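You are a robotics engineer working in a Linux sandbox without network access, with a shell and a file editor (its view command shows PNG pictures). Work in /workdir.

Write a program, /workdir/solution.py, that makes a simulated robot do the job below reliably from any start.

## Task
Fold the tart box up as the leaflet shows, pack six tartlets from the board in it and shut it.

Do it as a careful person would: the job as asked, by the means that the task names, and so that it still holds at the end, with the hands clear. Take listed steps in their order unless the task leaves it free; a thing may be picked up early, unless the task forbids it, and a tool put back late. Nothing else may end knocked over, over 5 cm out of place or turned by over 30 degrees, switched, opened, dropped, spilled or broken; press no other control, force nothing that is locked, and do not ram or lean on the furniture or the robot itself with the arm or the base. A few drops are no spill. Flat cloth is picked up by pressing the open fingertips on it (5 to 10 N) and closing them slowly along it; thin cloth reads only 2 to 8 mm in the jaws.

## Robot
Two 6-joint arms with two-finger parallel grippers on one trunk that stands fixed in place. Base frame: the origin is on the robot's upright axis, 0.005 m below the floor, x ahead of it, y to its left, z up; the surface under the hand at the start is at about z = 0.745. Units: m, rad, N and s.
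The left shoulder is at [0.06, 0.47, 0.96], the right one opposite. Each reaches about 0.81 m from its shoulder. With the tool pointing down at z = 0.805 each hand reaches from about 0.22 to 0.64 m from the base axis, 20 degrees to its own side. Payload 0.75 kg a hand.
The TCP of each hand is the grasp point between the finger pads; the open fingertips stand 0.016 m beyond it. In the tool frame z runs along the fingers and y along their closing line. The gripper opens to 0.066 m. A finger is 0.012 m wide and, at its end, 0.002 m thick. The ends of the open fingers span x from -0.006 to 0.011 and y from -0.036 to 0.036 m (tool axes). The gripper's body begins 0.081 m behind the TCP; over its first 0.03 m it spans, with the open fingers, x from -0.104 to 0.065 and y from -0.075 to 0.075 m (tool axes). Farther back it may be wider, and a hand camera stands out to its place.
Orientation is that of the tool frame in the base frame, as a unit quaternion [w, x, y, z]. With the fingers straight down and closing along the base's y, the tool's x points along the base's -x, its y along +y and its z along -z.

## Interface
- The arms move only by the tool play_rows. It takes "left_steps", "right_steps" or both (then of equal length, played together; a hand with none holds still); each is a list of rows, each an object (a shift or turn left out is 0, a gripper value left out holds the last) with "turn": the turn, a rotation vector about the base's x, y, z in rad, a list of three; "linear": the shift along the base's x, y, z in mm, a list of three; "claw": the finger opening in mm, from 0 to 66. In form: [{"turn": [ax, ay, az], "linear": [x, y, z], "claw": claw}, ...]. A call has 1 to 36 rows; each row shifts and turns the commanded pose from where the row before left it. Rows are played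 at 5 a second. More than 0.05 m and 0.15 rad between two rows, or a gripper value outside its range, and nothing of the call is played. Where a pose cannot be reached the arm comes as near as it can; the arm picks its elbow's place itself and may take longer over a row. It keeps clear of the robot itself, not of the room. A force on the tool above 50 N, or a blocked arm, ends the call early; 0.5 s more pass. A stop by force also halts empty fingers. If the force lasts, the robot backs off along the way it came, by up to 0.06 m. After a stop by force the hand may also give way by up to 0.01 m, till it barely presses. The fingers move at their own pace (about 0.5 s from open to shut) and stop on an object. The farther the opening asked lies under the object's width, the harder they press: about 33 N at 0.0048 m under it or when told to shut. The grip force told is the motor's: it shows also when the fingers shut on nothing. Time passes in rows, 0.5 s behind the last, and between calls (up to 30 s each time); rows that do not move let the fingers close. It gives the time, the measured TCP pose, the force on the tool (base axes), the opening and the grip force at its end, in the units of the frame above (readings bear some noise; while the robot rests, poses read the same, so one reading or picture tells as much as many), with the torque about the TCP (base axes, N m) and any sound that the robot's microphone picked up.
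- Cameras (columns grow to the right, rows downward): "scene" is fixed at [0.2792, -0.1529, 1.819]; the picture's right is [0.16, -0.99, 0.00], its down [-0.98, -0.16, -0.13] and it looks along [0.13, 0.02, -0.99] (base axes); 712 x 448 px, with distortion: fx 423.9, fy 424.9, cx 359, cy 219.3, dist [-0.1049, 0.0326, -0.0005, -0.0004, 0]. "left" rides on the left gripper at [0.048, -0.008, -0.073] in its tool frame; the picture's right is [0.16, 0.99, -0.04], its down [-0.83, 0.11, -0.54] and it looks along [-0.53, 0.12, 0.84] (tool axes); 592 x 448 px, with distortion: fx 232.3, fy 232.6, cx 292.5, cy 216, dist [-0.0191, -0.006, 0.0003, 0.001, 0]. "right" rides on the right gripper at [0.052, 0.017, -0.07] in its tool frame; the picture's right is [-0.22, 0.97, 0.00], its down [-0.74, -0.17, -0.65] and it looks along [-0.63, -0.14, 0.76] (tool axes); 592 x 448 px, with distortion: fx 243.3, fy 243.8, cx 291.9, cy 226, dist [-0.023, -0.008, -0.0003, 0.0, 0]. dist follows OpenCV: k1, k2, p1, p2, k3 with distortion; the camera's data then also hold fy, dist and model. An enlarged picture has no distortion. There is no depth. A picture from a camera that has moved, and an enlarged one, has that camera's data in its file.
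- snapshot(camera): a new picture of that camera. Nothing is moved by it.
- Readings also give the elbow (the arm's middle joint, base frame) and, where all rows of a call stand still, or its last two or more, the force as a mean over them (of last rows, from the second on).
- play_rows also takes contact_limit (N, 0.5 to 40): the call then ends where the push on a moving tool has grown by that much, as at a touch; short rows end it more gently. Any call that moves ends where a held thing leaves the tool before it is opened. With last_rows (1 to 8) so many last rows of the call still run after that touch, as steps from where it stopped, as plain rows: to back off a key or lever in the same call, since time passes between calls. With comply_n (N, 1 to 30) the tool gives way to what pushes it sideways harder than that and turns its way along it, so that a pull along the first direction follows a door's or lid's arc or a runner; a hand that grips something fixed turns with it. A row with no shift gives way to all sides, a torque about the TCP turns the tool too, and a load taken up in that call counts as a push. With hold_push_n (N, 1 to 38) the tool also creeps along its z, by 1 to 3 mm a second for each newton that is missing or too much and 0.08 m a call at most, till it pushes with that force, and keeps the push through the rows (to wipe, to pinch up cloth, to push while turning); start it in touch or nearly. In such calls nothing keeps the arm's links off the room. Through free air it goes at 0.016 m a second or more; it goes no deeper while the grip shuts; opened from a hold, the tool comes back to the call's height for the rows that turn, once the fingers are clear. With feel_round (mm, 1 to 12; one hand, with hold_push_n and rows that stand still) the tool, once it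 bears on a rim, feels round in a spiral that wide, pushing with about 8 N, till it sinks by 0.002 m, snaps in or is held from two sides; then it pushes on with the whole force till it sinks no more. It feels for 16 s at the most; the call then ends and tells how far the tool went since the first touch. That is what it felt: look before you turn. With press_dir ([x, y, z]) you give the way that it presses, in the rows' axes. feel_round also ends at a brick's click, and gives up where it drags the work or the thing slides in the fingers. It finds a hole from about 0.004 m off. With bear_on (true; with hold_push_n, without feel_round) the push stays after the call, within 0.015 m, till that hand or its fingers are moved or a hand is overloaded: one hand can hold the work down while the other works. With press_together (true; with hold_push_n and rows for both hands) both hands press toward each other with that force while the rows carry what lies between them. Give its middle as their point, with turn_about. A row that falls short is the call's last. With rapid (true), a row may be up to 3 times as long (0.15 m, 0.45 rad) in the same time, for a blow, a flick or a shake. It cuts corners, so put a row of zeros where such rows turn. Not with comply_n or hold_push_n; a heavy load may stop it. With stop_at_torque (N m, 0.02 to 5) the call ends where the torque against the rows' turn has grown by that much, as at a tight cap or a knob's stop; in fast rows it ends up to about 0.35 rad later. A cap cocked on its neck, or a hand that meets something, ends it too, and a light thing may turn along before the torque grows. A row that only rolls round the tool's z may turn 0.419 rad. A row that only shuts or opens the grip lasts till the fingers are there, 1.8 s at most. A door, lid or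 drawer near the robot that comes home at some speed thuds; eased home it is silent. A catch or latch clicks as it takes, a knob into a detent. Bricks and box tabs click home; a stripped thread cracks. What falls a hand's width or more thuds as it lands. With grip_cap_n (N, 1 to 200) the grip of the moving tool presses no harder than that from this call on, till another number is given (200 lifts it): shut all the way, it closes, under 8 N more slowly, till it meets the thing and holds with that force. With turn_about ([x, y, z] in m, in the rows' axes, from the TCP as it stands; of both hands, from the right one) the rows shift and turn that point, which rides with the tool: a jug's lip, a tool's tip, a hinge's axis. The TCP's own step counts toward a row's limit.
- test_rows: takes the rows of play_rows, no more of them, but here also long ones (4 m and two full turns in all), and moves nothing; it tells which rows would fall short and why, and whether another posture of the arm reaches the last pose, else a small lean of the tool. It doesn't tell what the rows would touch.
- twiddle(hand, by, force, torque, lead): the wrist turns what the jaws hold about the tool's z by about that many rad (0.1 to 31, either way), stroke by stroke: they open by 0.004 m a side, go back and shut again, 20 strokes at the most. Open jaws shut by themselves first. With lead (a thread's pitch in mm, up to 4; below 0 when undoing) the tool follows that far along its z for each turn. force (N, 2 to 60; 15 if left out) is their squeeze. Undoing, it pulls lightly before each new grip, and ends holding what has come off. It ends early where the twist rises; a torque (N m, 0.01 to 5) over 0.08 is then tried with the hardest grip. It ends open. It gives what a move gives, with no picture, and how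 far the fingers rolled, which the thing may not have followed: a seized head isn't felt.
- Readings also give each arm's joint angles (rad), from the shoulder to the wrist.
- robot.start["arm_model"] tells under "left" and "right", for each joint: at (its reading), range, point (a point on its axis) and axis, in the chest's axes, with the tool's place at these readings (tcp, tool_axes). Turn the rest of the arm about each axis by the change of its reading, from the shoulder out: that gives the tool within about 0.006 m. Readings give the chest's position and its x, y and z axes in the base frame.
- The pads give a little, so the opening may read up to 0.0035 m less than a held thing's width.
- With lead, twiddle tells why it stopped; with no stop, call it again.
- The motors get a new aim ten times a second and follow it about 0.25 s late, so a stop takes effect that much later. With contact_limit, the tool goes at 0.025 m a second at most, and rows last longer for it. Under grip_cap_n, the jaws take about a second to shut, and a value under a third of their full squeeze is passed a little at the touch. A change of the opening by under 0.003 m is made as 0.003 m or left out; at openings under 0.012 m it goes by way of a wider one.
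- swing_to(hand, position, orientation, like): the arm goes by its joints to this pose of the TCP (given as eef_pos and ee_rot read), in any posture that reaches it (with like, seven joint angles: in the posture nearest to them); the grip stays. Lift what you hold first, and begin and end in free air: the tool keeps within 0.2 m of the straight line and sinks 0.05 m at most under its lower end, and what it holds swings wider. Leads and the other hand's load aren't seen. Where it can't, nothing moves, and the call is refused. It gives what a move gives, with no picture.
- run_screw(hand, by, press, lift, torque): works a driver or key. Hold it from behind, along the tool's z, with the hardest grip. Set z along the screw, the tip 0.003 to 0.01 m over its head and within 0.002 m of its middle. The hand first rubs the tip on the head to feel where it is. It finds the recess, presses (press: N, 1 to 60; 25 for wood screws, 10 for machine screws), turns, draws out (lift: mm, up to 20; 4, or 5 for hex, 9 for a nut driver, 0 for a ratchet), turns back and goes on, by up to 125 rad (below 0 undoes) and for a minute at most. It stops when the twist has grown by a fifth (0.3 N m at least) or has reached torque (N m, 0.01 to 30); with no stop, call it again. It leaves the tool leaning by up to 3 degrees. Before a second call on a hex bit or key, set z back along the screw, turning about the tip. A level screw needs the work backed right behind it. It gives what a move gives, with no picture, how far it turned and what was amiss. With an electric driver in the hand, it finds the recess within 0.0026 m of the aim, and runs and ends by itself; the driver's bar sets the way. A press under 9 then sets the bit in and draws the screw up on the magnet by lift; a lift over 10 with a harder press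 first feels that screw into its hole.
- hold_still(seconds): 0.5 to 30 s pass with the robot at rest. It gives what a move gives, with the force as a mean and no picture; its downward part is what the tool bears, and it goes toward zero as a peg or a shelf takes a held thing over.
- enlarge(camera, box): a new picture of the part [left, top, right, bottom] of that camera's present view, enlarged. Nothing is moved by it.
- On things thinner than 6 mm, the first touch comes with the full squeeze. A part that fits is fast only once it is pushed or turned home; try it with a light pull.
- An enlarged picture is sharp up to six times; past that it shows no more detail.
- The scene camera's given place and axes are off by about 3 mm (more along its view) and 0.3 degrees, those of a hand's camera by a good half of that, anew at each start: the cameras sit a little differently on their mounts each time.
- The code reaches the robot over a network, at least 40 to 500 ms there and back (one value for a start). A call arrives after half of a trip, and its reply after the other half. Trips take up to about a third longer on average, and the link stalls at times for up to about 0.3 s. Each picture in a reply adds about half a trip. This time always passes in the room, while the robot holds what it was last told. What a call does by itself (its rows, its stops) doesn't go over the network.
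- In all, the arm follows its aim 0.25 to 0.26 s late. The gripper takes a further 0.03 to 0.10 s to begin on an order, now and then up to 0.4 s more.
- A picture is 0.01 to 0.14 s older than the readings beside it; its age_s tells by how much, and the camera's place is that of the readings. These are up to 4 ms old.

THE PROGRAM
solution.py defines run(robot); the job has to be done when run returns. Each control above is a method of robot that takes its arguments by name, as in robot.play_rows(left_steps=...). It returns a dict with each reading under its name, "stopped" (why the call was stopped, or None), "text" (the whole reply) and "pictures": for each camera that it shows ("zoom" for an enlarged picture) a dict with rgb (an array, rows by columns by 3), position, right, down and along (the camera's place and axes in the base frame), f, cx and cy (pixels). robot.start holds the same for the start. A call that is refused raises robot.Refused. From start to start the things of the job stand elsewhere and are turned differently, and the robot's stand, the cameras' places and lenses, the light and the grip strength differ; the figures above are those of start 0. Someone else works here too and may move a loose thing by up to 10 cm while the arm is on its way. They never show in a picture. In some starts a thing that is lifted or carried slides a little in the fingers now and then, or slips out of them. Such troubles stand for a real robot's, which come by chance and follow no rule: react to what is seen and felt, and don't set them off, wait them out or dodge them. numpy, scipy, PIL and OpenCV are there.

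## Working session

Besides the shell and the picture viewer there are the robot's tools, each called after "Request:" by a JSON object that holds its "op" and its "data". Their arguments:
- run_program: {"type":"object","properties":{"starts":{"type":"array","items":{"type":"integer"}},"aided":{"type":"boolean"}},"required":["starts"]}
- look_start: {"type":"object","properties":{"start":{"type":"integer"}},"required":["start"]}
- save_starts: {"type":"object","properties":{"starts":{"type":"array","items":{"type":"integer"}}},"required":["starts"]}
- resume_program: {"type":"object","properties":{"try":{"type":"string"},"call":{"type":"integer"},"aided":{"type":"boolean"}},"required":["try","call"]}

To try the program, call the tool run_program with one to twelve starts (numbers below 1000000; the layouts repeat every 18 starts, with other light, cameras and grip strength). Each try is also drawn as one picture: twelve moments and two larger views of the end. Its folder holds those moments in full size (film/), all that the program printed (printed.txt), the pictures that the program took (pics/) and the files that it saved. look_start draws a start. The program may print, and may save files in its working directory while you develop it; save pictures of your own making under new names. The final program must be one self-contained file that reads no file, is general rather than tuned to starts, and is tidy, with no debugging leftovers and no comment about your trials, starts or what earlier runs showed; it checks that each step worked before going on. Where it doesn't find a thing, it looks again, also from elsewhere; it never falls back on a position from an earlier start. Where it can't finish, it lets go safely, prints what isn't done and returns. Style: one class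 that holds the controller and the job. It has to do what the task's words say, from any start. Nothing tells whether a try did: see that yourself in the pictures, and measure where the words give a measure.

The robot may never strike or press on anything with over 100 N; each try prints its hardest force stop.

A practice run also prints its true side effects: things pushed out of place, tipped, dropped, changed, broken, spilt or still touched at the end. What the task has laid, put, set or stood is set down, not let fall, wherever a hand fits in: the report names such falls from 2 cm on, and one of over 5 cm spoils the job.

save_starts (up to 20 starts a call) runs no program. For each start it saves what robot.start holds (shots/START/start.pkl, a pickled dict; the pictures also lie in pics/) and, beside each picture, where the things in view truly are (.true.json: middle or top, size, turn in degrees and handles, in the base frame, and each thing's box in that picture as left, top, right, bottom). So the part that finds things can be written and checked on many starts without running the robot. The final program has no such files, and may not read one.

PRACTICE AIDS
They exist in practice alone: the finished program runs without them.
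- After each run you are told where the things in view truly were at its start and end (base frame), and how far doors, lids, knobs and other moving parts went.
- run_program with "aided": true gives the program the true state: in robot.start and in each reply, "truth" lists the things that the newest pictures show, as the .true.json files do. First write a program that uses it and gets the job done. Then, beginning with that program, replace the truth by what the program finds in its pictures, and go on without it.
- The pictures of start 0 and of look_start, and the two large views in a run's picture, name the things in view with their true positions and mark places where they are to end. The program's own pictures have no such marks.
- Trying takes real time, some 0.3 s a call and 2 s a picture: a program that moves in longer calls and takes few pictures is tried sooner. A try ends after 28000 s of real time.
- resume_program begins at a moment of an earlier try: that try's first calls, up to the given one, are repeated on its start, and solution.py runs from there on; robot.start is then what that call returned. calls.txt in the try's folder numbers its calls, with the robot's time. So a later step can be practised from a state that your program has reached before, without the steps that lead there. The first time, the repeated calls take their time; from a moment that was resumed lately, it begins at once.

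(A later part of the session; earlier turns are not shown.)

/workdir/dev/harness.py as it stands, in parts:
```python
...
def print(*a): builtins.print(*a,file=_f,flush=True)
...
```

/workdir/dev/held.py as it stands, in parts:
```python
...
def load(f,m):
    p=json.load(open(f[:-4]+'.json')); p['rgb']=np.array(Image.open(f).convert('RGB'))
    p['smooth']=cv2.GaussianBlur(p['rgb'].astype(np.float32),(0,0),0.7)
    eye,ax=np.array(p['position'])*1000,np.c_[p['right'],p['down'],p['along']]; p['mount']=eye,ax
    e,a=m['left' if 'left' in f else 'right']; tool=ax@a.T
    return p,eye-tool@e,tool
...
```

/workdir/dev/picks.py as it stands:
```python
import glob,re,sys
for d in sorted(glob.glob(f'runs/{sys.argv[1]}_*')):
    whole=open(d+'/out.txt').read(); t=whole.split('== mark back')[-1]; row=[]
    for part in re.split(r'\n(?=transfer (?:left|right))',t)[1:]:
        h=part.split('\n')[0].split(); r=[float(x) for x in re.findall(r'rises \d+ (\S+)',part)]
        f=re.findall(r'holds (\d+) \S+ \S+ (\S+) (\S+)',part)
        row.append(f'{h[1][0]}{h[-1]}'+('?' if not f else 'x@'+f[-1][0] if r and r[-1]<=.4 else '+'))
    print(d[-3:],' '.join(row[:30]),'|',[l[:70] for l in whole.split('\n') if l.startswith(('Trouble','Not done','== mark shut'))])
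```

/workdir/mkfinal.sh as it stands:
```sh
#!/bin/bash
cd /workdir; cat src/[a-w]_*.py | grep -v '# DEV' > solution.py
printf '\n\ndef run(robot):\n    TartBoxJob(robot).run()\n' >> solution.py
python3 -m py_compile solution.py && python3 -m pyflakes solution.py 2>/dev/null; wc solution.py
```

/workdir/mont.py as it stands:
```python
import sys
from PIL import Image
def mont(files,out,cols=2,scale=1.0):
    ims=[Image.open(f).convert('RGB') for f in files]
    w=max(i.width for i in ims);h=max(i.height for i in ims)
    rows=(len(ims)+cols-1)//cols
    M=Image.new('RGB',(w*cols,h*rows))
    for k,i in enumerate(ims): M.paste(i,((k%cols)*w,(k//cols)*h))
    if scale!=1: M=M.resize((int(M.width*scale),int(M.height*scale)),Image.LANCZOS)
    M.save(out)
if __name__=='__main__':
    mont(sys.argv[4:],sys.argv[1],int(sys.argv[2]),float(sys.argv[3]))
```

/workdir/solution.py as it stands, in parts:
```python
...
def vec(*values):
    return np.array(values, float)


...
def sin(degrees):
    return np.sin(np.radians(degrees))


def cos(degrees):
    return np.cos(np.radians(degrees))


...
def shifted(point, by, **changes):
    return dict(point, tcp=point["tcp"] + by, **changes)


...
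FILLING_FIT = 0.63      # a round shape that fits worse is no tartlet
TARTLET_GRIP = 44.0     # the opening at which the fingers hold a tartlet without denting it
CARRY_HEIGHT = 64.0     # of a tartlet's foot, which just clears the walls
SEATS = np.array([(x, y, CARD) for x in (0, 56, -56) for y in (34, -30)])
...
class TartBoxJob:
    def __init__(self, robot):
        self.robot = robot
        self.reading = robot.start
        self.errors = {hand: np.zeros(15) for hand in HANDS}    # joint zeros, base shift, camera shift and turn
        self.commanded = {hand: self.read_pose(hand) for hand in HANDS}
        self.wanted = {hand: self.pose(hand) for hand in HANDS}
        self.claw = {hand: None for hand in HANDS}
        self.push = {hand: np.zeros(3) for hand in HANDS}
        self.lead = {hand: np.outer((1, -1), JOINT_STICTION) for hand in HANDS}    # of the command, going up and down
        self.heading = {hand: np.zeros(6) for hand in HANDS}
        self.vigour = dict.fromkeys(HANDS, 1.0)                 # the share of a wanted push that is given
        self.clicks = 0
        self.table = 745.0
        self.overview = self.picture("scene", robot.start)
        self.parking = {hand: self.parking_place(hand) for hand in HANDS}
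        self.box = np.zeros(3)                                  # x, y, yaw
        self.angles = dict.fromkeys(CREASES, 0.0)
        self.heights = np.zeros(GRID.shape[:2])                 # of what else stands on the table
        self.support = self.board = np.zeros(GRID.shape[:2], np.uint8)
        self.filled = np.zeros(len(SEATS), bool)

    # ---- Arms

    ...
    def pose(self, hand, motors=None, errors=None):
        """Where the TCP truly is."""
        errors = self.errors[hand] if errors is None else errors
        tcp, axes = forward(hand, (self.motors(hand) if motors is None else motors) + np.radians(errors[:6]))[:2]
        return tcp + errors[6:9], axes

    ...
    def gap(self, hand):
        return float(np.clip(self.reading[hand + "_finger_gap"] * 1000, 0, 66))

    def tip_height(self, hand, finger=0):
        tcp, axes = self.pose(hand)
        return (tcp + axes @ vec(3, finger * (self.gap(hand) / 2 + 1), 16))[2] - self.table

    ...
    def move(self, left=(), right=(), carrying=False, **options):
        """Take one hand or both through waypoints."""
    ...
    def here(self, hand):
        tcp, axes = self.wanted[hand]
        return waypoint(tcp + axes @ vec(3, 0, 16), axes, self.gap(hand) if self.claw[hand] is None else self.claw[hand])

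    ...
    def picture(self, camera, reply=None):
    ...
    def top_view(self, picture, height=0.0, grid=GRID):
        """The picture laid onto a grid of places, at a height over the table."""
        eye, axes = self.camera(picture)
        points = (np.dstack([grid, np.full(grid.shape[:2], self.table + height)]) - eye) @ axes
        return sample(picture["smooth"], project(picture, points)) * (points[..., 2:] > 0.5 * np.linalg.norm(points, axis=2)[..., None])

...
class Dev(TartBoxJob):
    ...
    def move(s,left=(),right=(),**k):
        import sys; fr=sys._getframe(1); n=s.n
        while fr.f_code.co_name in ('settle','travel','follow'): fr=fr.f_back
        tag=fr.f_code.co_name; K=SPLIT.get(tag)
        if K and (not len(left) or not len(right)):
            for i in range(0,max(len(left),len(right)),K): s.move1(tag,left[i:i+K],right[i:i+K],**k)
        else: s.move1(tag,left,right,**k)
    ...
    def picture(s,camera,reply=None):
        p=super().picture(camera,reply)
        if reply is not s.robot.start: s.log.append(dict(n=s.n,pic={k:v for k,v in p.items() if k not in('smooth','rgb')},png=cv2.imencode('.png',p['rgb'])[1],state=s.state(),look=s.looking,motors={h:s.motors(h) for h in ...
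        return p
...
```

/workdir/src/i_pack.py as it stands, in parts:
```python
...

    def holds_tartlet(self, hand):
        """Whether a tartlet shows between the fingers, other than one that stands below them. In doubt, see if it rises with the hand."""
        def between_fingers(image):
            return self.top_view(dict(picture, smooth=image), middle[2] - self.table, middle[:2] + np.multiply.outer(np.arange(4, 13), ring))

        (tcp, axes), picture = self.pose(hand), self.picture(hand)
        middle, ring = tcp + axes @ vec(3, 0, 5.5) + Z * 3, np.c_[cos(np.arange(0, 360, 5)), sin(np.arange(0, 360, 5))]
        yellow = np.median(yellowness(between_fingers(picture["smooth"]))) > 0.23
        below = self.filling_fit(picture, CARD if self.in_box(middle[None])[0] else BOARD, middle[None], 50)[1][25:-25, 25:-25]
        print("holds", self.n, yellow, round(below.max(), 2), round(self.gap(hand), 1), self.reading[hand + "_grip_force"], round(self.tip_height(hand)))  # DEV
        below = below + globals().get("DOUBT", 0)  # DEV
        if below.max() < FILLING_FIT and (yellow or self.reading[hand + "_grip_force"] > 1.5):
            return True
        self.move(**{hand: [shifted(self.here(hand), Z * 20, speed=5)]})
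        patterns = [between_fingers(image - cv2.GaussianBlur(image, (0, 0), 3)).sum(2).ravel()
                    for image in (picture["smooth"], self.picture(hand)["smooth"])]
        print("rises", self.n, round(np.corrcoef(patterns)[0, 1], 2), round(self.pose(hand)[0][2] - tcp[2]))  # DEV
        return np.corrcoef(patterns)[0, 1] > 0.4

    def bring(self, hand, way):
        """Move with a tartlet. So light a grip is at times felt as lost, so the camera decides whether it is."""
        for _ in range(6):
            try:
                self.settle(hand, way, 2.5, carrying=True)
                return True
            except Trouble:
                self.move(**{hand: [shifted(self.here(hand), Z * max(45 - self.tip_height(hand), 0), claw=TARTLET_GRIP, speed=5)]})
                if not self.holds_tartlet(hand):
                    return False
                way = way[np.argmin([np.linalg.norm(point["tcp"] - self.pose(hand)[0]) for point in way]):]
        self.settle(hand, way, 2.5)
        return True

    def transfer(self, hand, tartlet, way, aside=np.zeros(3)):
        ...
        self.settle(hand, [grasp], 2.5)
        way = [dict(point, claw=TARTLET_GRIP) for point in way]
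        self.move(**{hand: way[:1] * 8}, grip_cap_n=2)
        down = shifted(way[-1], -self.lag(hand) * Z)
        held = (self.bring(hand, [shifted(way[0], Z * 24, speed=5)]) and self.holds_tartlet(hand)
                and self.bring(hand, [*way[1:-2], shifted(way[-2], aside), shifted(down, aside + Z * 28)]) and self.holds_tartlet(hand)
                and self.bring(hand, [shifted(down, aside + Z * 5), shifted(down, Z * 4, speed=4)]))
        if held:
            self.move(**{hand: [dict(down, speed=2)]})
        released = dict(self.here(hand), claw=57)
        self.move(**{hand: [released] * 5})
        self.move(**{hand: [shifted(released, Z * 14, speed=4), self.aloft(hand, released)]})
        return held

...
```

```bash
cd /workdir; python3 dev/picks.py 163 | cut -c1-130; for s in 412 322; do echo $s; grep -E "^(transfer|holds |T |offset)" runs/163_start$s/out.txt | awk '/^transfer/{printf "\n%s",$0;next} /^holds/{printf " | %s/%s",$5,$6;next} /^offset/{printf " z%s",$NF;next} {printf " %s",$0}' | cut -c1-140; echo; done
```

```text
301 r0x@61 r0+ r-27x@104 r0+ r0+ r0+ r0+ r0x@215 r-27+ r0+ r0+ r0+ | []
309 r0+ r0+ r0+ r0+ r0+ r0+ r0+ r0+ r0+ r0x@264 r0+ r0+ | []
312 r0+ r0+ r-18x@112 r0+ r0+ r0+ r0x@206 r0+ r0+ r0+ r0x@300 r0+ | []
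315 r0+ l-9+ r0+ r0+ r0+ r0+ r0+ l0+ r0+ r0+ r0+ r0+ | []
322 r0+ l9x@80 r0+ r-18+ r0? r0+ r0+ l-18+ r0+ r-18+ r0+ r0+ | []
328 r0+ r0+ r-9x@137 r0+ r0+ r0+ r0+ r0+ r-9+ r0+ r0+ r0+ | []
333 r0+ l-9+ r0x@117 r0+ r0+ r0+ r0x@222 l-9+ l-9+ r0+ r0+ r0+ | []
411 r-9+ r-9+ r-18+ r0+ r-27+ r0+ r-9+ r-9+ r-18+ r0+ r-27+ r0+ | []
412 r0+ l-9+ r0+ r-18+ r0+ r0+ r0+ l-9+ r0+ r-18+ r0+ r0+ | []
413 r0+ l-36+ r0+ r0+ r-18+ r0+ r0+ l-36+ r0+ r0+ r-18+ r0+ | []
412

transfer right 98 [ 323. -137.   12.] 90 0 0 z-3.0] z-3.0] | 42.0/1.1 | 42.0/0.7
transfer left 112 [458.  20.  12.] 330 15 -9 z1.0] z2.0] | 42.2/0.8 | 42.2/1.1 | 42.2/1.4
transfer right 98 [395.  -4.  12.] 0 0 0 z0.0] z-3.0] | 41.8/0.6 | 41.8/0.3 | 41.8/0.9
transfer right 121 [509. -43.  12.] 60 0 -18 z-2.0] z-2.0] | 41.9/0.6 | 41.9/1.5
transfer right 99 [294. -67.  12.] 90 0 0 z-3.0] z-3.0] | 41.6/1.5 | 41.6/1.4
transfer right 97 [ 431. -104.   12.] 0 0 0 z-3.0] z-2.0] | 42.0/0.4 | 42.0/0.3
transfer right 98 [ 325. -127.   12.] 90 0 0 z-3.0] z-2.0] | 41.8/0.0 | 41.8/0.1
transfer left 112 [458.  27.  12.] 0 0 -9 z-1.0] z0.0] | 42.2/0.8 | 42.2/0.1 | 42.2/0.9
transfer right 98 [397.   5.  12.] 0 0 0 z-3.0] z-3.0] | 42.2/1.3 | 42.2/0.5 | 42.2/0.2
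transfer right 121 [509. -36.  12.] 30 0 -18 z-3.0] z-3.0] | 42.2/0.6 | 42.2/1.0
transfer right 99 [296. -61.  12.] 90 0 0 z-2.0] z-2.0] | 40.6/1.9 | 40.6/1.6
transfer right 97 [432. -98.  12.] 0 0 0 z-3.0] z-3.0] | 42.2/0.5 | 42.2/0.4

322

transfer right 98 [ 323. -147.   12.] 90 0 0 z-2.0] z-3.0] | 42.1/2.4 | 42.1/1.9
transfer left 118 [458.  12.  12.] 150 15 9 z0.0] z0.0] | 42.4/0.1
transfer right 98 [395. -12.  12.] 0 0 0 z-1.0] z-2.0] | 42.4/0.9 | 42.4/1.0 | 42.4/1.4
transfer right 121 [509. -51.  12.] 60 0 -18 z-2.0] z-2.0] | 41.8/1.0 | 41.8/1.6
transfer right 99 [295. -76.  12.] 90 0 0 z-2.0]
transfer right 97 [ 431. -113.   12.] 0 0 0 z-2.0] z-3.0] | 40.8/1.9 | 40.8/2.8
transfer right 98 [ 324. -141.   12.] 30 0 0 z-3.0] z-3.0] | 42.4/1.7 | 42.4/1.5
transfer left 123 [486.  17.  12.] 300 0 -18 z-1.0] z-1.0] | 42.1/0.9 | 42.1/0.4
transfer right 98 [397.  -9.  12.] 0 0 0 z-3.0] z-3.0] | 42.1/0.9 | 42.1/0.5 | 42.1/0.9
transfer right 122 [510. -45.  12.] 60 15 -18 z-3.0] z-3.0] | 42.1/1.0 | 42.1/1.1 | 42.1/1.5
transfer right 98 [353. -74.  12.] 30 0 0 z-1.0] z-2.0] | 42.4/2.6 | 42.4/2.3
transfer right 97 [ 432. -111.   12.] 0 0 0 z-2.0] z-2.0] | 42.7/2.2 | 42.7/1.8
```

```bash
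cd /workdir && python3 - <<'E'
import pickle,numpy as np
for s in (412,322):
    L=pickle.load(open(f'runs/163_start{s}/log.pkl','rb')); last=None
    print(s, L[-1]['state']['tarts'][0])
    for x in L:
        T=x['state'].get('tarts',[]); b=x['state']['T'].get('board')
        if x['pic']['camera']=='scene' and len(T)>=5:
            d=' '.join('(%.0f %.0f %.0f%s)'%(*(np.array(t['centre'])*1000),' t%d'%t['tilt'] if t.get('tilt') else '') for t in sorted(T,key=lambda t:round(t['centre'][0],2)))+' B%s'%np.round(np.array(b['centre'][:2])*1000)
            if d!=last: print(x['n'],d)
            last=d
E
grep -n -E "^transfer|^T |!!" runs/163_start412/out.txt | cut -c1-140 | head -30
```

```text
412 {'name': 'tartlet', 'centre': [0.339, -0.129, 0.766], 'size': [0.05, 0.05, 0.022], 'yaw': -140.0, 'tilt': 4, 'foot_top_z': [0.752, 0.779]}
4 (299 -76 771) (328 -144 771) (399 -9 771) (435 -114 771) (463 14 771) (513 -52 771) B[410. -69.]
65 (299 -76 771) (327 -138 771) (399 -9 771) (435 -114 771) (463 14 771) (513 -52 771) B[410. -69.]
95 (300 -76 771) (328 -138 771) (400 -10 771) (435 -114 771) (462 13 771) (514 -52 771) B[411. -69.]
121 (300 -72 771) (328 -133 771) (402 -3 771) (436 -111 771) (463 20 771) (514 -49 771) B[411. -63.]
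146 (298 -73 771) (326 -133 771) (399 -3 771) (434 -110 771) (460 21 771) (512 -44 771) B[409. -63.]
166 (300 -68 771) (329 -133 771) (402 -3 771) (436 -110 771) (462 21 771) (514 -44 771) B[412. -62.]
189 (300 -68 771) (329 -133 771) (402 -3 771) (435 -106 771) (462 21 771) (514 -44 771) B[412. -62.]
212 (300 -68 771) (338 -131 766 t4) (402 -3 771) (435 -106 771) (463 21 771) (515 -44 771) B[412. -62.]
239 (300 -66 771) (339 -129 766 t4) (402 -1 771) (436 -104 771) (462 21 771) (515 -42 771) B[412. -60.]
266 (300 -67 771) (339 -129 766 t4) (401 2 771) (436 -105 771) (461 21 771) (515 -42 771) B[412. -60.]
289 (300 -67 771) (339 -129 766 t4) (401 2 771) (436 -104 771) (461 21 771) (518 -39 771) B[412. -60.]
312 (300 -61 771) (339 -129 766 t4) (402 2 771) (437 -104 771) (462 21 771) (519 -39 771) B[413. -60.]
322 {'name': 'tartlet', 'centre': [0.328, -0.137, 0.771], 'size': [0.05, 0.05, 0.022], 'yaw': -139.0, 'tilt': 0, 'foot_top_z': [0.761, 0.782]}
4 (299 -76 771) (328 -144 771) (399 -9 771) (435 -114 771) (463 14 771) (513 -52 771) B[410. -69.]
65 (299 -76 771) (327 -142 771) (399 -9 771) (435 -114 771) (463 14 771) (513 -52 771) B[410. -69.]
86 (299 -76 771) (327 -142 771) (399 -9 771) (435 -114 771) (490 15 771) (513 -52 771) B[410. -69.]
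115 (300 -73 771) (328 -137 771) (402 -6 771) (435 -111 771) (491 19 771) (514 -49 771) B[411. -65.]
139 (300 -73 771) (328 -137 771) (402 -6 771) (436 -111 771) (491 19 771) (516 -44 771) B[411. -65.]
145 (328 -137 771) (358 -72 771) (402 -6 771) (436 -111 771) (491 19 771) (516 -44 771) B[411. -65.]
167 (328 -137 771) (358 -72 771) (402 -6 771) (437 -109 771) (491 19 771) (516 -44 771) B[411. -65.]
189 (329 -139 771) (358 -72 771) (402 -6 771) (437 -109 771) (491 19 771) (516 -44 771) B[411. -65.]
212 (328 -140 771) (357 -73 771) (401 -7 771) (436 -110 771) (487 18 771) (515 -44 771) B[410. -66.]
237 (328 -137 771) (357 -71 771) (402 -5 771) (436 -108 771) (487 20 771) (515 -43 771) B[410. -63.]
268 (328 -137 771) (357 -71 771) (402 -5 771) (436 -108 771) (487 20 771) (514 -41 771) B[410. -63.]
290 (328 -137 771) (360 -70 771) (402 -5 771) (436 -108 771) (487 20 771) (514 -41 771) B[410. -63.]
6:transfer right 98 [ 323. -137.   12.] 90 0 0
9:  !! ['stopped in row 8 (right hand): the held thing left the tool; the commanded pose is now the measured one']
13:transfer left 112 [458.  20.  12.] 330 15 -9
16:  !! ['stopped in row 8 (left hand): the held thing left the tool; the commanded pose is now the measured one']
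21:transfer right 98 [395.  -4.  12.] 0 0 0
24:  !! ['stopped in row 8 (right hand): the held thing left the tool; the commanded pose is now the measured one']
29:transfer right 121 [509. -43.  12.] 60 0 -18
32:  !! ['stopped in row 8 (right hand): the held thing left the tool; the commanded pose is now the measured one']
33:  !! ['stopped (right hand): the held thing left the tool; the commanded pose is now the measured one']
37:transfer right 99 [294. -67.  12.] 90 0 0
40:  !! ['stopped in row 8 (right hand): the held thing left the tool; the commanded pose is now the measured one']
44:transfer right 97 [ 431. -104.   12.] 0 0 0
47:  !! ['stopped in row 8 (right hand): the held thing left the tool; the commanded pose is now the measured one']
48:  !! ['stopped (right hand): the held thing left the tool; the commanded pose is now the measured one']
52:transfer right 98 [ 325. -127.   12.] 90 0 0
55:  !! ['stopped in row 8 (right hand): the held thing left the tool; the commanded pose is now the measured one']
59:transfer left 112 [458.  27.  12.] 0 0 -9
62:  !! ['stopped in row 8 (left hand): the held thing left the tool; the commanded pose is now the measured one']
67:transfer right 98 [397.   5.  12.] 0 0 0
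70:  !! ['stopped in row 8 (right hand): the held thing left the tool; the commanded pose is now the measured one']
75:transfer right 121 [509. -36.  12.] 30 0 -18
81:transfer right 99 [296. -61.  12.] 90 0 0
84:  !! ['stopped in row 8 (right hand): the held thing left the tool; the commanded pose is now the measured one']
88:transfer right 97 [432. -98.  12.] 0 0 0
91:  !! ['stopped in row 4 (right hand): the held thing left the tool; the commanded pose is now the measured one']
```

View /workdir/runs/163_start412/film.png

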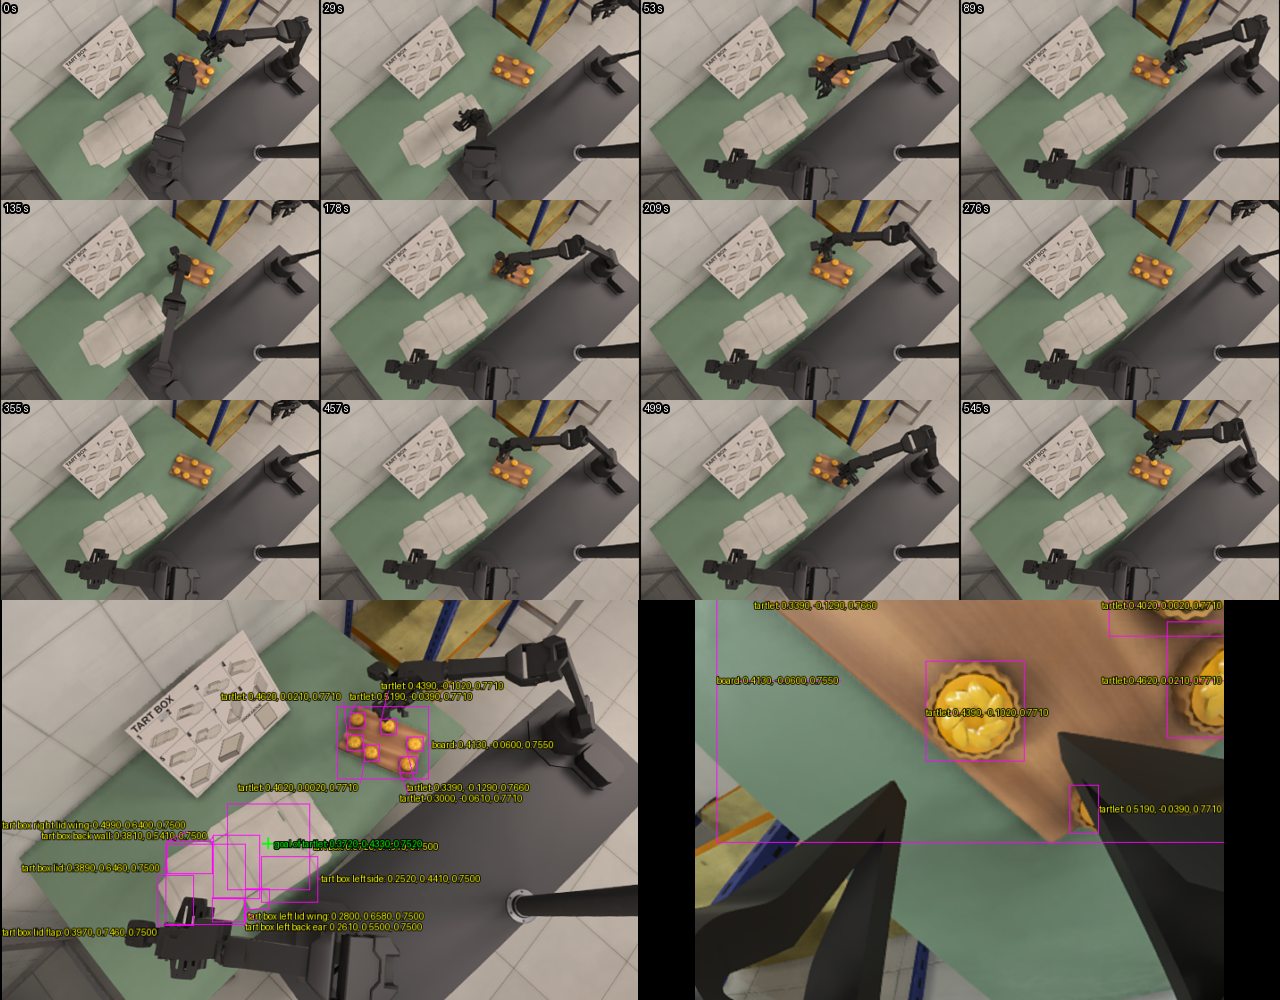

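```bash
cd /workdir && python3 - <<'E'
import pickle,numpy as np,cv2,glob
from mont import mont
fs=[]
for s,a,b in ((412,190,211),(322,66,85)):
    for x in pickle.load(open(f'runs/163_start{s}/log.pkl','rb')):
        if a<=x['n']<=b and x['pic']['camera']!='scene':
            f=f'/tmp/g{s}_{x["n"]}.png'; cv2.imwrite(f,cv2.imdecode(x['png'],1)[...,::-1]); fs.append(f)
fs+=['runs/159_start400/pics/559_left.png','runs/159_start400/pics/567_left.png','runs/159_start405/pics/728_left.png','runs/159_start405/pics/730_left.png']
print(fs); mont(fs,'/tmp/g.png',4,0.7)
for d in sorted(glob.glob('runs/162_*')):
    B=[np.array(x['state']['T']['board']['centre'][:2])*1000 for x in pickle.load(open(d+'/log.pkl','rb')) if 'board' in x['state']['T']]
    print(d,np.round(B[-1]-B[0]))
E
sed -n 52,58p runs/163_start412/out.txt; sed -n 190,212p runs/163_start412/calls.txt | tr '\n' ';'
```

```text
['/tmp/g412_192.png', '/tmp/g412_194.png', '/tmp/g412_201.png', '/tmp/g412_203.png', '/tmp/g322_70.png', '/tmp/g322_72.png', '/tmp/g322_80.png', '/tmp/g322_82.png', 'runs/159_start400/pics/559_left.png', 'runs/159_start400/pics/567_left.png', 'runs/159_start405/pics/728_left.png', 'runs/159_start405/pics/730_left.png']
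runs/162_start312 [ 18. -11.]
runs/162_start330 [ 0. -2.]
runs/162_start409 [ 4. -2.]
runs/162_start412 [1. 2.]
runs/162_start413 [0. 0.]
runs/162_start414 [0. 0.]
runs/162_start415 [ 0. -1.]
runs/162_start416 [0. 0.]
transfer right 98 [ 325. -127.   12.] 90 0 0
offset [0.84, -1.0, -4.0, -3.0]
offset [0.84, -1.0, -5.0, -2.0]
  !! ['stopped in row 8 (right hand): the held thing left the tool; the commanded pose is now the measured one']
holds 201 True 0.6 41.8 0.0 38
holds 203 True 0.61 41.8 0.1 39
RES 1
190 314.9 s enlarge;191 321.8 s play_rows;192 321.9 s snapshot;193 323.7 s play_rows;194 323.9 s snapshot;195 325.5 s play_rows;196 329.9 s play_rows;197 330.9 s swing_to;198 331.8 s swing_to;199 332.6 s play_rows;200 334.8 s play_rows;201 334.9 s snapshot;202 341.1 s play_rows;203 341.2 s snapshot;204 342.5 s play_rows;205 343.3 s play_rows;206 344.2 s play_rows;207 345.0 s play_rows;208 346.3 s play_rows;209 348.1 s play_rows;210 350.4 s play_rows;211 354.8 s play_rows;212 354.9 s snapshot;
```

View /tmp/g.png

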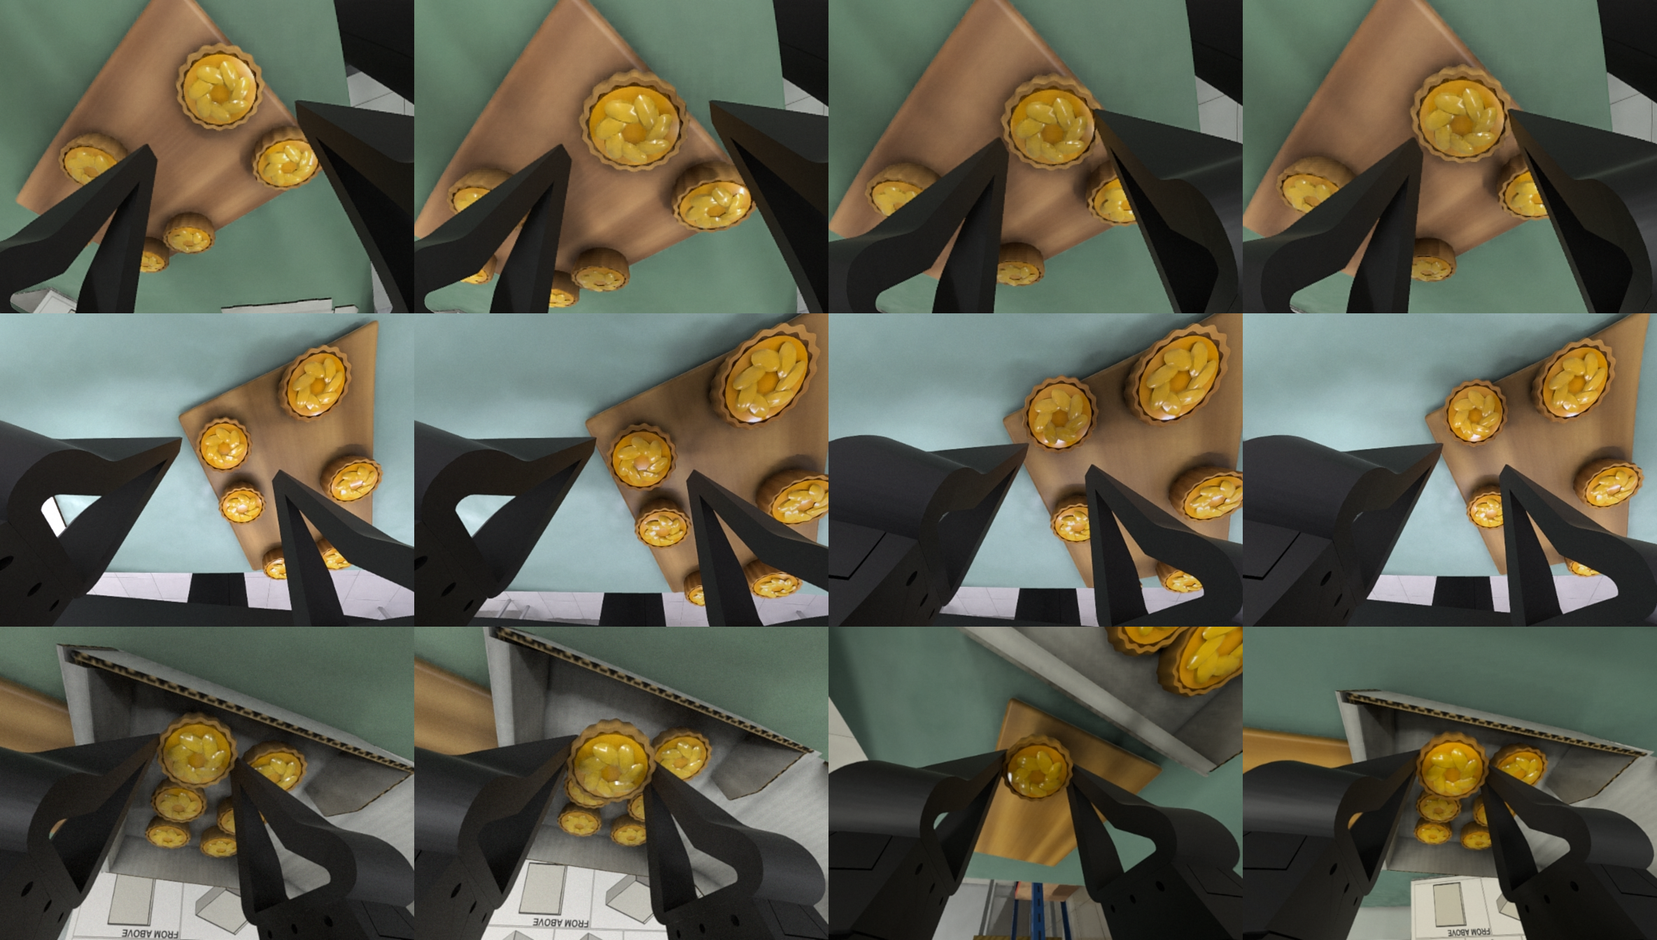

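```bash
cd /workdir && python3 - <<'E'
import glob,re,collections,pickle,numpy as np
E=collections.defaultdict(list); H=[]
for d in sorted(glob.glob('runs/16[123]_*')):
    t=open(d+'/out.txt').read()
    L=[l.split() for l in t.split('\n') if l.startswith(('holds ','rises '))]
    for a,b in zip(L,L[1:]+[['']]):
        if a[0]!='holds': continue
        if b[0]=='rises' and float(b[2])<.3 and (a[2]=='False' or float(a[3])>.7): E[d[-3:]].append(float(a[5]))
        elif '312' not in d and (b[0]!='rises' or float(b[2])>.8): H.append(float(a[5]))
for k,v in E.items(): print(k,len(v),sorted(v)[-8:])
H=np.array(H); print(len(H),[(x,round((H>x).mean(),2)) for x in (.3,.5,.8,1,1.5)])
# empty, resting fingers at part openings in all dev runs
F=collections.Counter()
for d in glob.glob('runs/1[56]*/out.txt'):
    for m in re.finditer(r'(?:view_from_above|let_go|look|inspect): .*? g([\d.]+)/(\d+)',open(d).read()):
        if float(m[1])>20: F[m[2]]+=1
print(F)
print(sorted(collections.Counter(pickle.load(open(f,'rb'))[h+'_grip_force'] for f in glob.glob('shots/*/start.pkl') for h in('left','right')).items()))
E
grep -E "^(transfer|holds |rises )" runs/161_start312/out.txt | grep -B2 -A3 -E "rises [0-9]+ 0\.[2-8]" | head -40
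```

```text
312 57 [0.1, 0.1, 0.1, 0.1, 0.1, 0.1, 0.1, 0.2]
409 4 [0.0, 0.1, 0.1, 0.2]
412 1 [0.0]
413 2 [0.0, 0.1]
416 1 [0.0]
301 2 [0.1, 0.1]
309 1 [0.1]
322 1 [0.1]
328 1 [0.0]
333 1 [0.0]
454 [(0.3, np.float64(0.9)), (0.5, np.float64(0.79)), (0.8, np.float64(0.6)), (1, np.float64(0.46)), (1.5, np.float64(0.26))]
Counter({'0': 12})
[(0.0, 114), (0.1, 101), (0.2, 13)]
transfer left 67 [363. -74.  12.] 187 -60 9
holds 502 True 0.48 43.9 0.7 45
rises 504 0.87 17
holds 506 True 0.58 43.9 0.4 33
rises 508 0.98 23
transfer left 79 [ 331. -139.   12.] 7 -60 -36
--
transfer left 109 [ 414. -122.   12.] 8 90 36
holds 1346 True 0.67 43.9 0.5 43
rises 1348 0.83 22
holds 1351 False 0.0 43.7 0.1 41
rises 1353 0.01 19
transfer left 27 [275.  -8.  12.] 8 45 0
holds 1373 True 0.64 44.1 0.5 29
rises 1375 0.61 21
holds 1377 False 0.24 43.9 0.1 32
rises 1379 0.07 25
transfer left 25 [290.7 116.3   3.2] 8 0 0
holds 1398 True 0.48 44.1 0.9 34
rises 1400 0.43 21
holds 1402 False 0.76 43.9 0.1 35
rises 1404 -0.06 23
transfer left 25 [289.7 137.5   3.2] 8 0 0
holds 1422 True 0.52 44.1 0.6 33
rises 1424 0.63 19
holds 1426 True 0.58 44.1 0.7 34
rises 1428 0.6 22
transfer right 178 [ 379. -170.   12.] 8 0 -18
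holds 1452 True 0.59 43.9 1.2 40
rises 1454 -0.08 23
--
transfer right 178 [ 384. -168.   12.] 8 0 -18
holds 1512 False 0.57 43.7 0.1 41
rises 1514 0.28 19
transfer right 178 [ 384. -155.   12.] 8 0 -18
holds 1536 False 0.85 43.9 0.2 47
rises 1538 0.06 21
```

```bash
cd /workdir && python3 - <<'E'
import glob
F={p:open(p).read() for p in glob.glob('src/*.py')}
def rep(a,b,n=1):
    hit=[p for p in F if a in F[p]]; assert len(hit)==1 and F[hit[0]].count(a)==n,(a,hit)
    F[hit[0]]=F[hit[0]].replace(a,b)
s=F['src/i_pack.py']
a=s.index('    def holds_tartlet(self, hand):'); b=s.index('    def bring(self, hand, way):')
F['src/i_pack.py']=s[:a]+'''    def holds_tartlet(self, hand):
        """Whether the fingers feel a tartlet, or else whether what shows between them rises with the hand."""
        def pattern(image):
            detail = dict(picture, smooth=image - cv2.GaussianBlur(image, (0, 0), 3))
            return self.top_view(detail, middle[2] - self.table, middle[:2] + np.multiply.outer(np.arange(4, 13), ring)).sum(2).ravel()

        print("holds", self.n, "-", "-", round(self.gap(hand), 1), self.reading[hand + "_grip_force"], round(self.tip_height(hand)))  # DEV
        if self.reading[hand + "_grip_force"] > 0.5:
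            return True
        (tcp, axes), picture = self.pose(hand), self.picture(hand)
        middle, ring = tcp + axes @ vec(3, 0, 5.5) + Z * 3, np.c_[cos(np.arange(0, 360, 5)), sin(np.arange(0, 360, 5))]
        self.move(**{hand: [shifted(self.here(hand), Z * 20, speed=5)]})
        print("rises", self.n, round(np.corrcoef(pattern(picture["smooth"]), pattern(self.picture(hand)["smooth"]))[0, 1], 2))  # DEV
        return np.corrcoef(pattern(picture["smooth"]), pattern(self.picture(hand)["smooth"]))[0, 1] > 0.4

'''+s[b:]
rep("So light a grip is at times felt as lost, so the camera decides whether it is.","So light a grip is at times reported as lost, so check whether it is.")
rep("claw=TARTLET_GRIP","claw=self.tartlet_grip",2)
rep("TARTLET_GRIP = 44.0     # the opening at which the fingers hold a tartlet without denting it\n",
    "LIGHT_GRIP = 44.0       # the opening at which the fingers hold a tartlet without denting it\nFIRM_GRIP = 42.0        # for tartlets that keep slipping out\n")
rep("        self.filled = np.zeros(len(SEATS), bool)\n","        self.filled = np.zeros(len(SEATS), bool)\n        self.tartlet_grip, self.last_held = LIGHT_GRIP, True\n")
rep('''            self.move(**{hand: [dict(down, speed=2)]})
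''','''            self.move(**{hand: [dict(down, speed=2)]})
        elif not self.last_held:
            self.tartlet_grip = FIRM_GRIP
        self.last_held = held
''')
for p in F: open(p,'w').write(F[p])
E
./mkfinal.sh; cp solution.py final_v3.py; diff final_v2.py final_v3.py; awk 'length>150' solution.py | wc -l;  awk 'length>150' final_v2.py | wc -l
```

```text
  1812  12453 101512 solution.py
337c337,338
< TARTLET_GRIP = 44.0     # the opening at which the fingers hold a tartlet without denting it
---
> LIGHT_GRIP = 44.0       # the opening at which the fingers hold a tartlet without denting it
> FIRM_GRIP = 42.0        # for tartlets that keep slipping out
414a416
>         self.tartlet_grip, self.last_held = LIGHT_GRIP, True
1510c1512
<         """The hand, the tartlet and the way of least effort to bring one of the movable tartlets to the goal."""
---
>         """The least effort to bring one of the movable tartlets to the goal, with its hand, tartlet and way. A hand that leans far holds badly."""
1517c1519
<             return effort + np.interp(finger_room(point, np.r_[tops, rim]), (-20, -2, 3, 10), (600, 60, 15, 0))
---
>             return effort + 1.5 * max(abs(lean) - 18, 0) + np.interp(finger_room(point, np.r_[tops, rim]), (-20, -2, 3, 10), (600, 90, 15, 0))
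1523c1525
<             if end_cost < min([200] + [plan[0] for plan in plans]):
---
>             if end_cost < min([240] + [plan[0] for plan in plans]):
1533,1535c1535,1537
<             if total < 250 + 250 * inside[k] and self.effort(hand, way) < 100:
<                 return hand, tartlets[k], way
<         return None
---
>             if total < 320 + 220 * inside[k] and self.effort(hand, way) < 100:
>                 return total, (hand, tartlets[k], way)
>         return np.inf, None
1547c1549,1555
<         """Whether a tartlet shows between the fingers, other than one that stands below them."""
---
>         """Whether the fingers feel a tartlet, or else whether what shows between them rises with the hand."""
>         def pattern(image):
>             detail = dict(picture, smooth=image - cv2.GaussianBlur(image, (0, 0), 3))
>             return self.top_view(detail, middle[2] - self.table, middle[:2] + np.multiply.outer(np.arange(4, 13), ring)).sum(2).ravel()
> 
>         if self.reading[hand + "_grip_force"] > 0.5:
>             return True
1549,1552c1557,1559
<         middle, ring = tcp + axes @ vec(3, 0, 5.5) + Z * 3, np.c_[cos(np.arange(0, 360, 20)), sin(np.arange(0, 360, 20))]
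<         view = self.top_view(picture, middle[2] - self.table, middle[:2] + np.multiply.outer((4, 8, 12), ring))
<         below = self.filling_fit(picture, CARD if self.in_box(middle[None])[0] else BOARD, middle[None], 50)[1][25:-25, 25:-25]
<         return below.max() < FILLING_FIT and (np.median(yellowness(view)) > 0.23 or self.reading[hand + "_grip_force"] > 1.5)
---
>         middle, ring = tcp + axes @ vec(3, 0, 5.5) + Z * 3, np.c_[cos(np.arange(0, 360, 5)), sin(np.arange(0, 360, 5))]
>         self.move(**{hand: [shifted(self.here(hand), Z * 20, speed=5)]})
>         return np.corrcoef(pattern(picture["smooth"]), pattern(self.picture(hand)["smooth"]))[0, 1] > 0.4
1555c1562
<         """Move with a tartlet. So light a grip is at times felt as lost, so the camera decides whether it is."""
---
>         """Move with a tartlet. So light a grip is at times reported as lost, so check whether it is."""
1561c1568
<                 self.move(**{hand: [shifted(self.here(hand), Z * max(45 - self.tip_height(hand), 0), claw=TARTLET_GRIP, speed=5)]})
---
>                 self.move(**{hand: [shifted(self.here(hand), Z * max(45 - self.tip_height(hand), 0), claw=self.tartlet_grip, speed=5)]})
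1586c1593
<         way = [dict(point, claw=TARTLET_GRIP) for point in way]
---
>         way = [dict(point, claw=self.tartlet_grip) for point in way]
1593a1601,1603
>         elif not self.last_held:
>             self.tartlet_grip = FIRM_GRIP
>         self.last_held = held
1599,1600c1609,1610
<     def pass_on(self, tartlets, movable):
<         """Set a tartlet down on the part of the board that the other hand reaches."""
---
>     def plan_relay(self, tartlets, movable, goal, yaws, most_effort):
>         """A transfer to a spot on the board from which the way to the goal is easier, or None."""
1604,1609c1614,1619
<             plan = self.plan_transfer(tartlets, movable, np.r_[spot, BOARD], range(0, 360, 30))
<             if plan:
<                 self.transfer(*plan)
<                 self.park(plan[0])
<                 return
<         raise Trouble("no tartlet is in reach")
---
>             then = np.r_[tartlets[~(movable & self.in_box(tartlets))], [(*spot, BOARD)]]
>             if self.plan_transfer(then, np.arange(len(then)) == len(then) - 1, goal, yaws)[0] < most_effort:
>                 effort, plan = self.plan_transfer(tartlets, movable, then[-1], range(0, 360, 30))
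>                 if effort < most_effort:
>                     return plan
>         return None
1625,1629c1635,1642
<             astray = loose & self.in_box(tartlets)
<             plan = self.plan_transfer(tartlets, astray if astray.any() else loose, seats[seat], self.box[2] + vec(0, 180))
<             if plan:
<                 self.filled[seat] = self.transfer(*plan, axes @ X * 6 * np.sign(SEATS[seat, 0]))
<                 self.park(plan[0])
---
>             astray, yaws = loose & self.in_box(tartlets), self.box[2] + vec(0, 180)
>             movable = astray if astray.any() else loose
>             effort, direct = self.plan_transfer(tartlets, movable, seats[seat], yaws)
>             relay = effort > 85 and self.plan_relay(tartlets, movable, seats[seat], yaws, effort - 25)
>             if relay:
>                 self.transfer(*relay)
>             elif direct:
>                 self.filled[seat] = self.transfer(*direct, axes @ X * 6 * np.sign(SEATS[seat, 0]))
1631c1644,1645
<                 self.pass_on(tartlets, loose)
---
>                 raise Trouble("no tartlet is in reach")
>             self.park((relay or direct)[0])
4
4
```

```bash
cd /workdir && python3 - <<'E'
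p='src/i_pack.py'; s=open(p).read()
a='''        elif not self.last_held:
            self.tartlet_grip = FIRM_GRIP
'''
assert a in s
open(p,'w').write(s.replace(a,'''        else:
            print("A tartlet slipped out of the fingers.")
            if not self.last_held:
                self.tartlet_grip = FIRM_GRIP
'''))
E
./mkfinal.sh; cp solution.py final_v3.py; grep -nE "open\(|truth|DEV|pickle|TARTLET_GRIP|pass_on|self\.n\b" solution.py
```

```text
  1814  12461 101591 solution.py
375:                     for across in (-1, 0, 1) for side in (-1, 1) for half in (point["claw"] / 2, TARTLET_GRIP / 2)])
```

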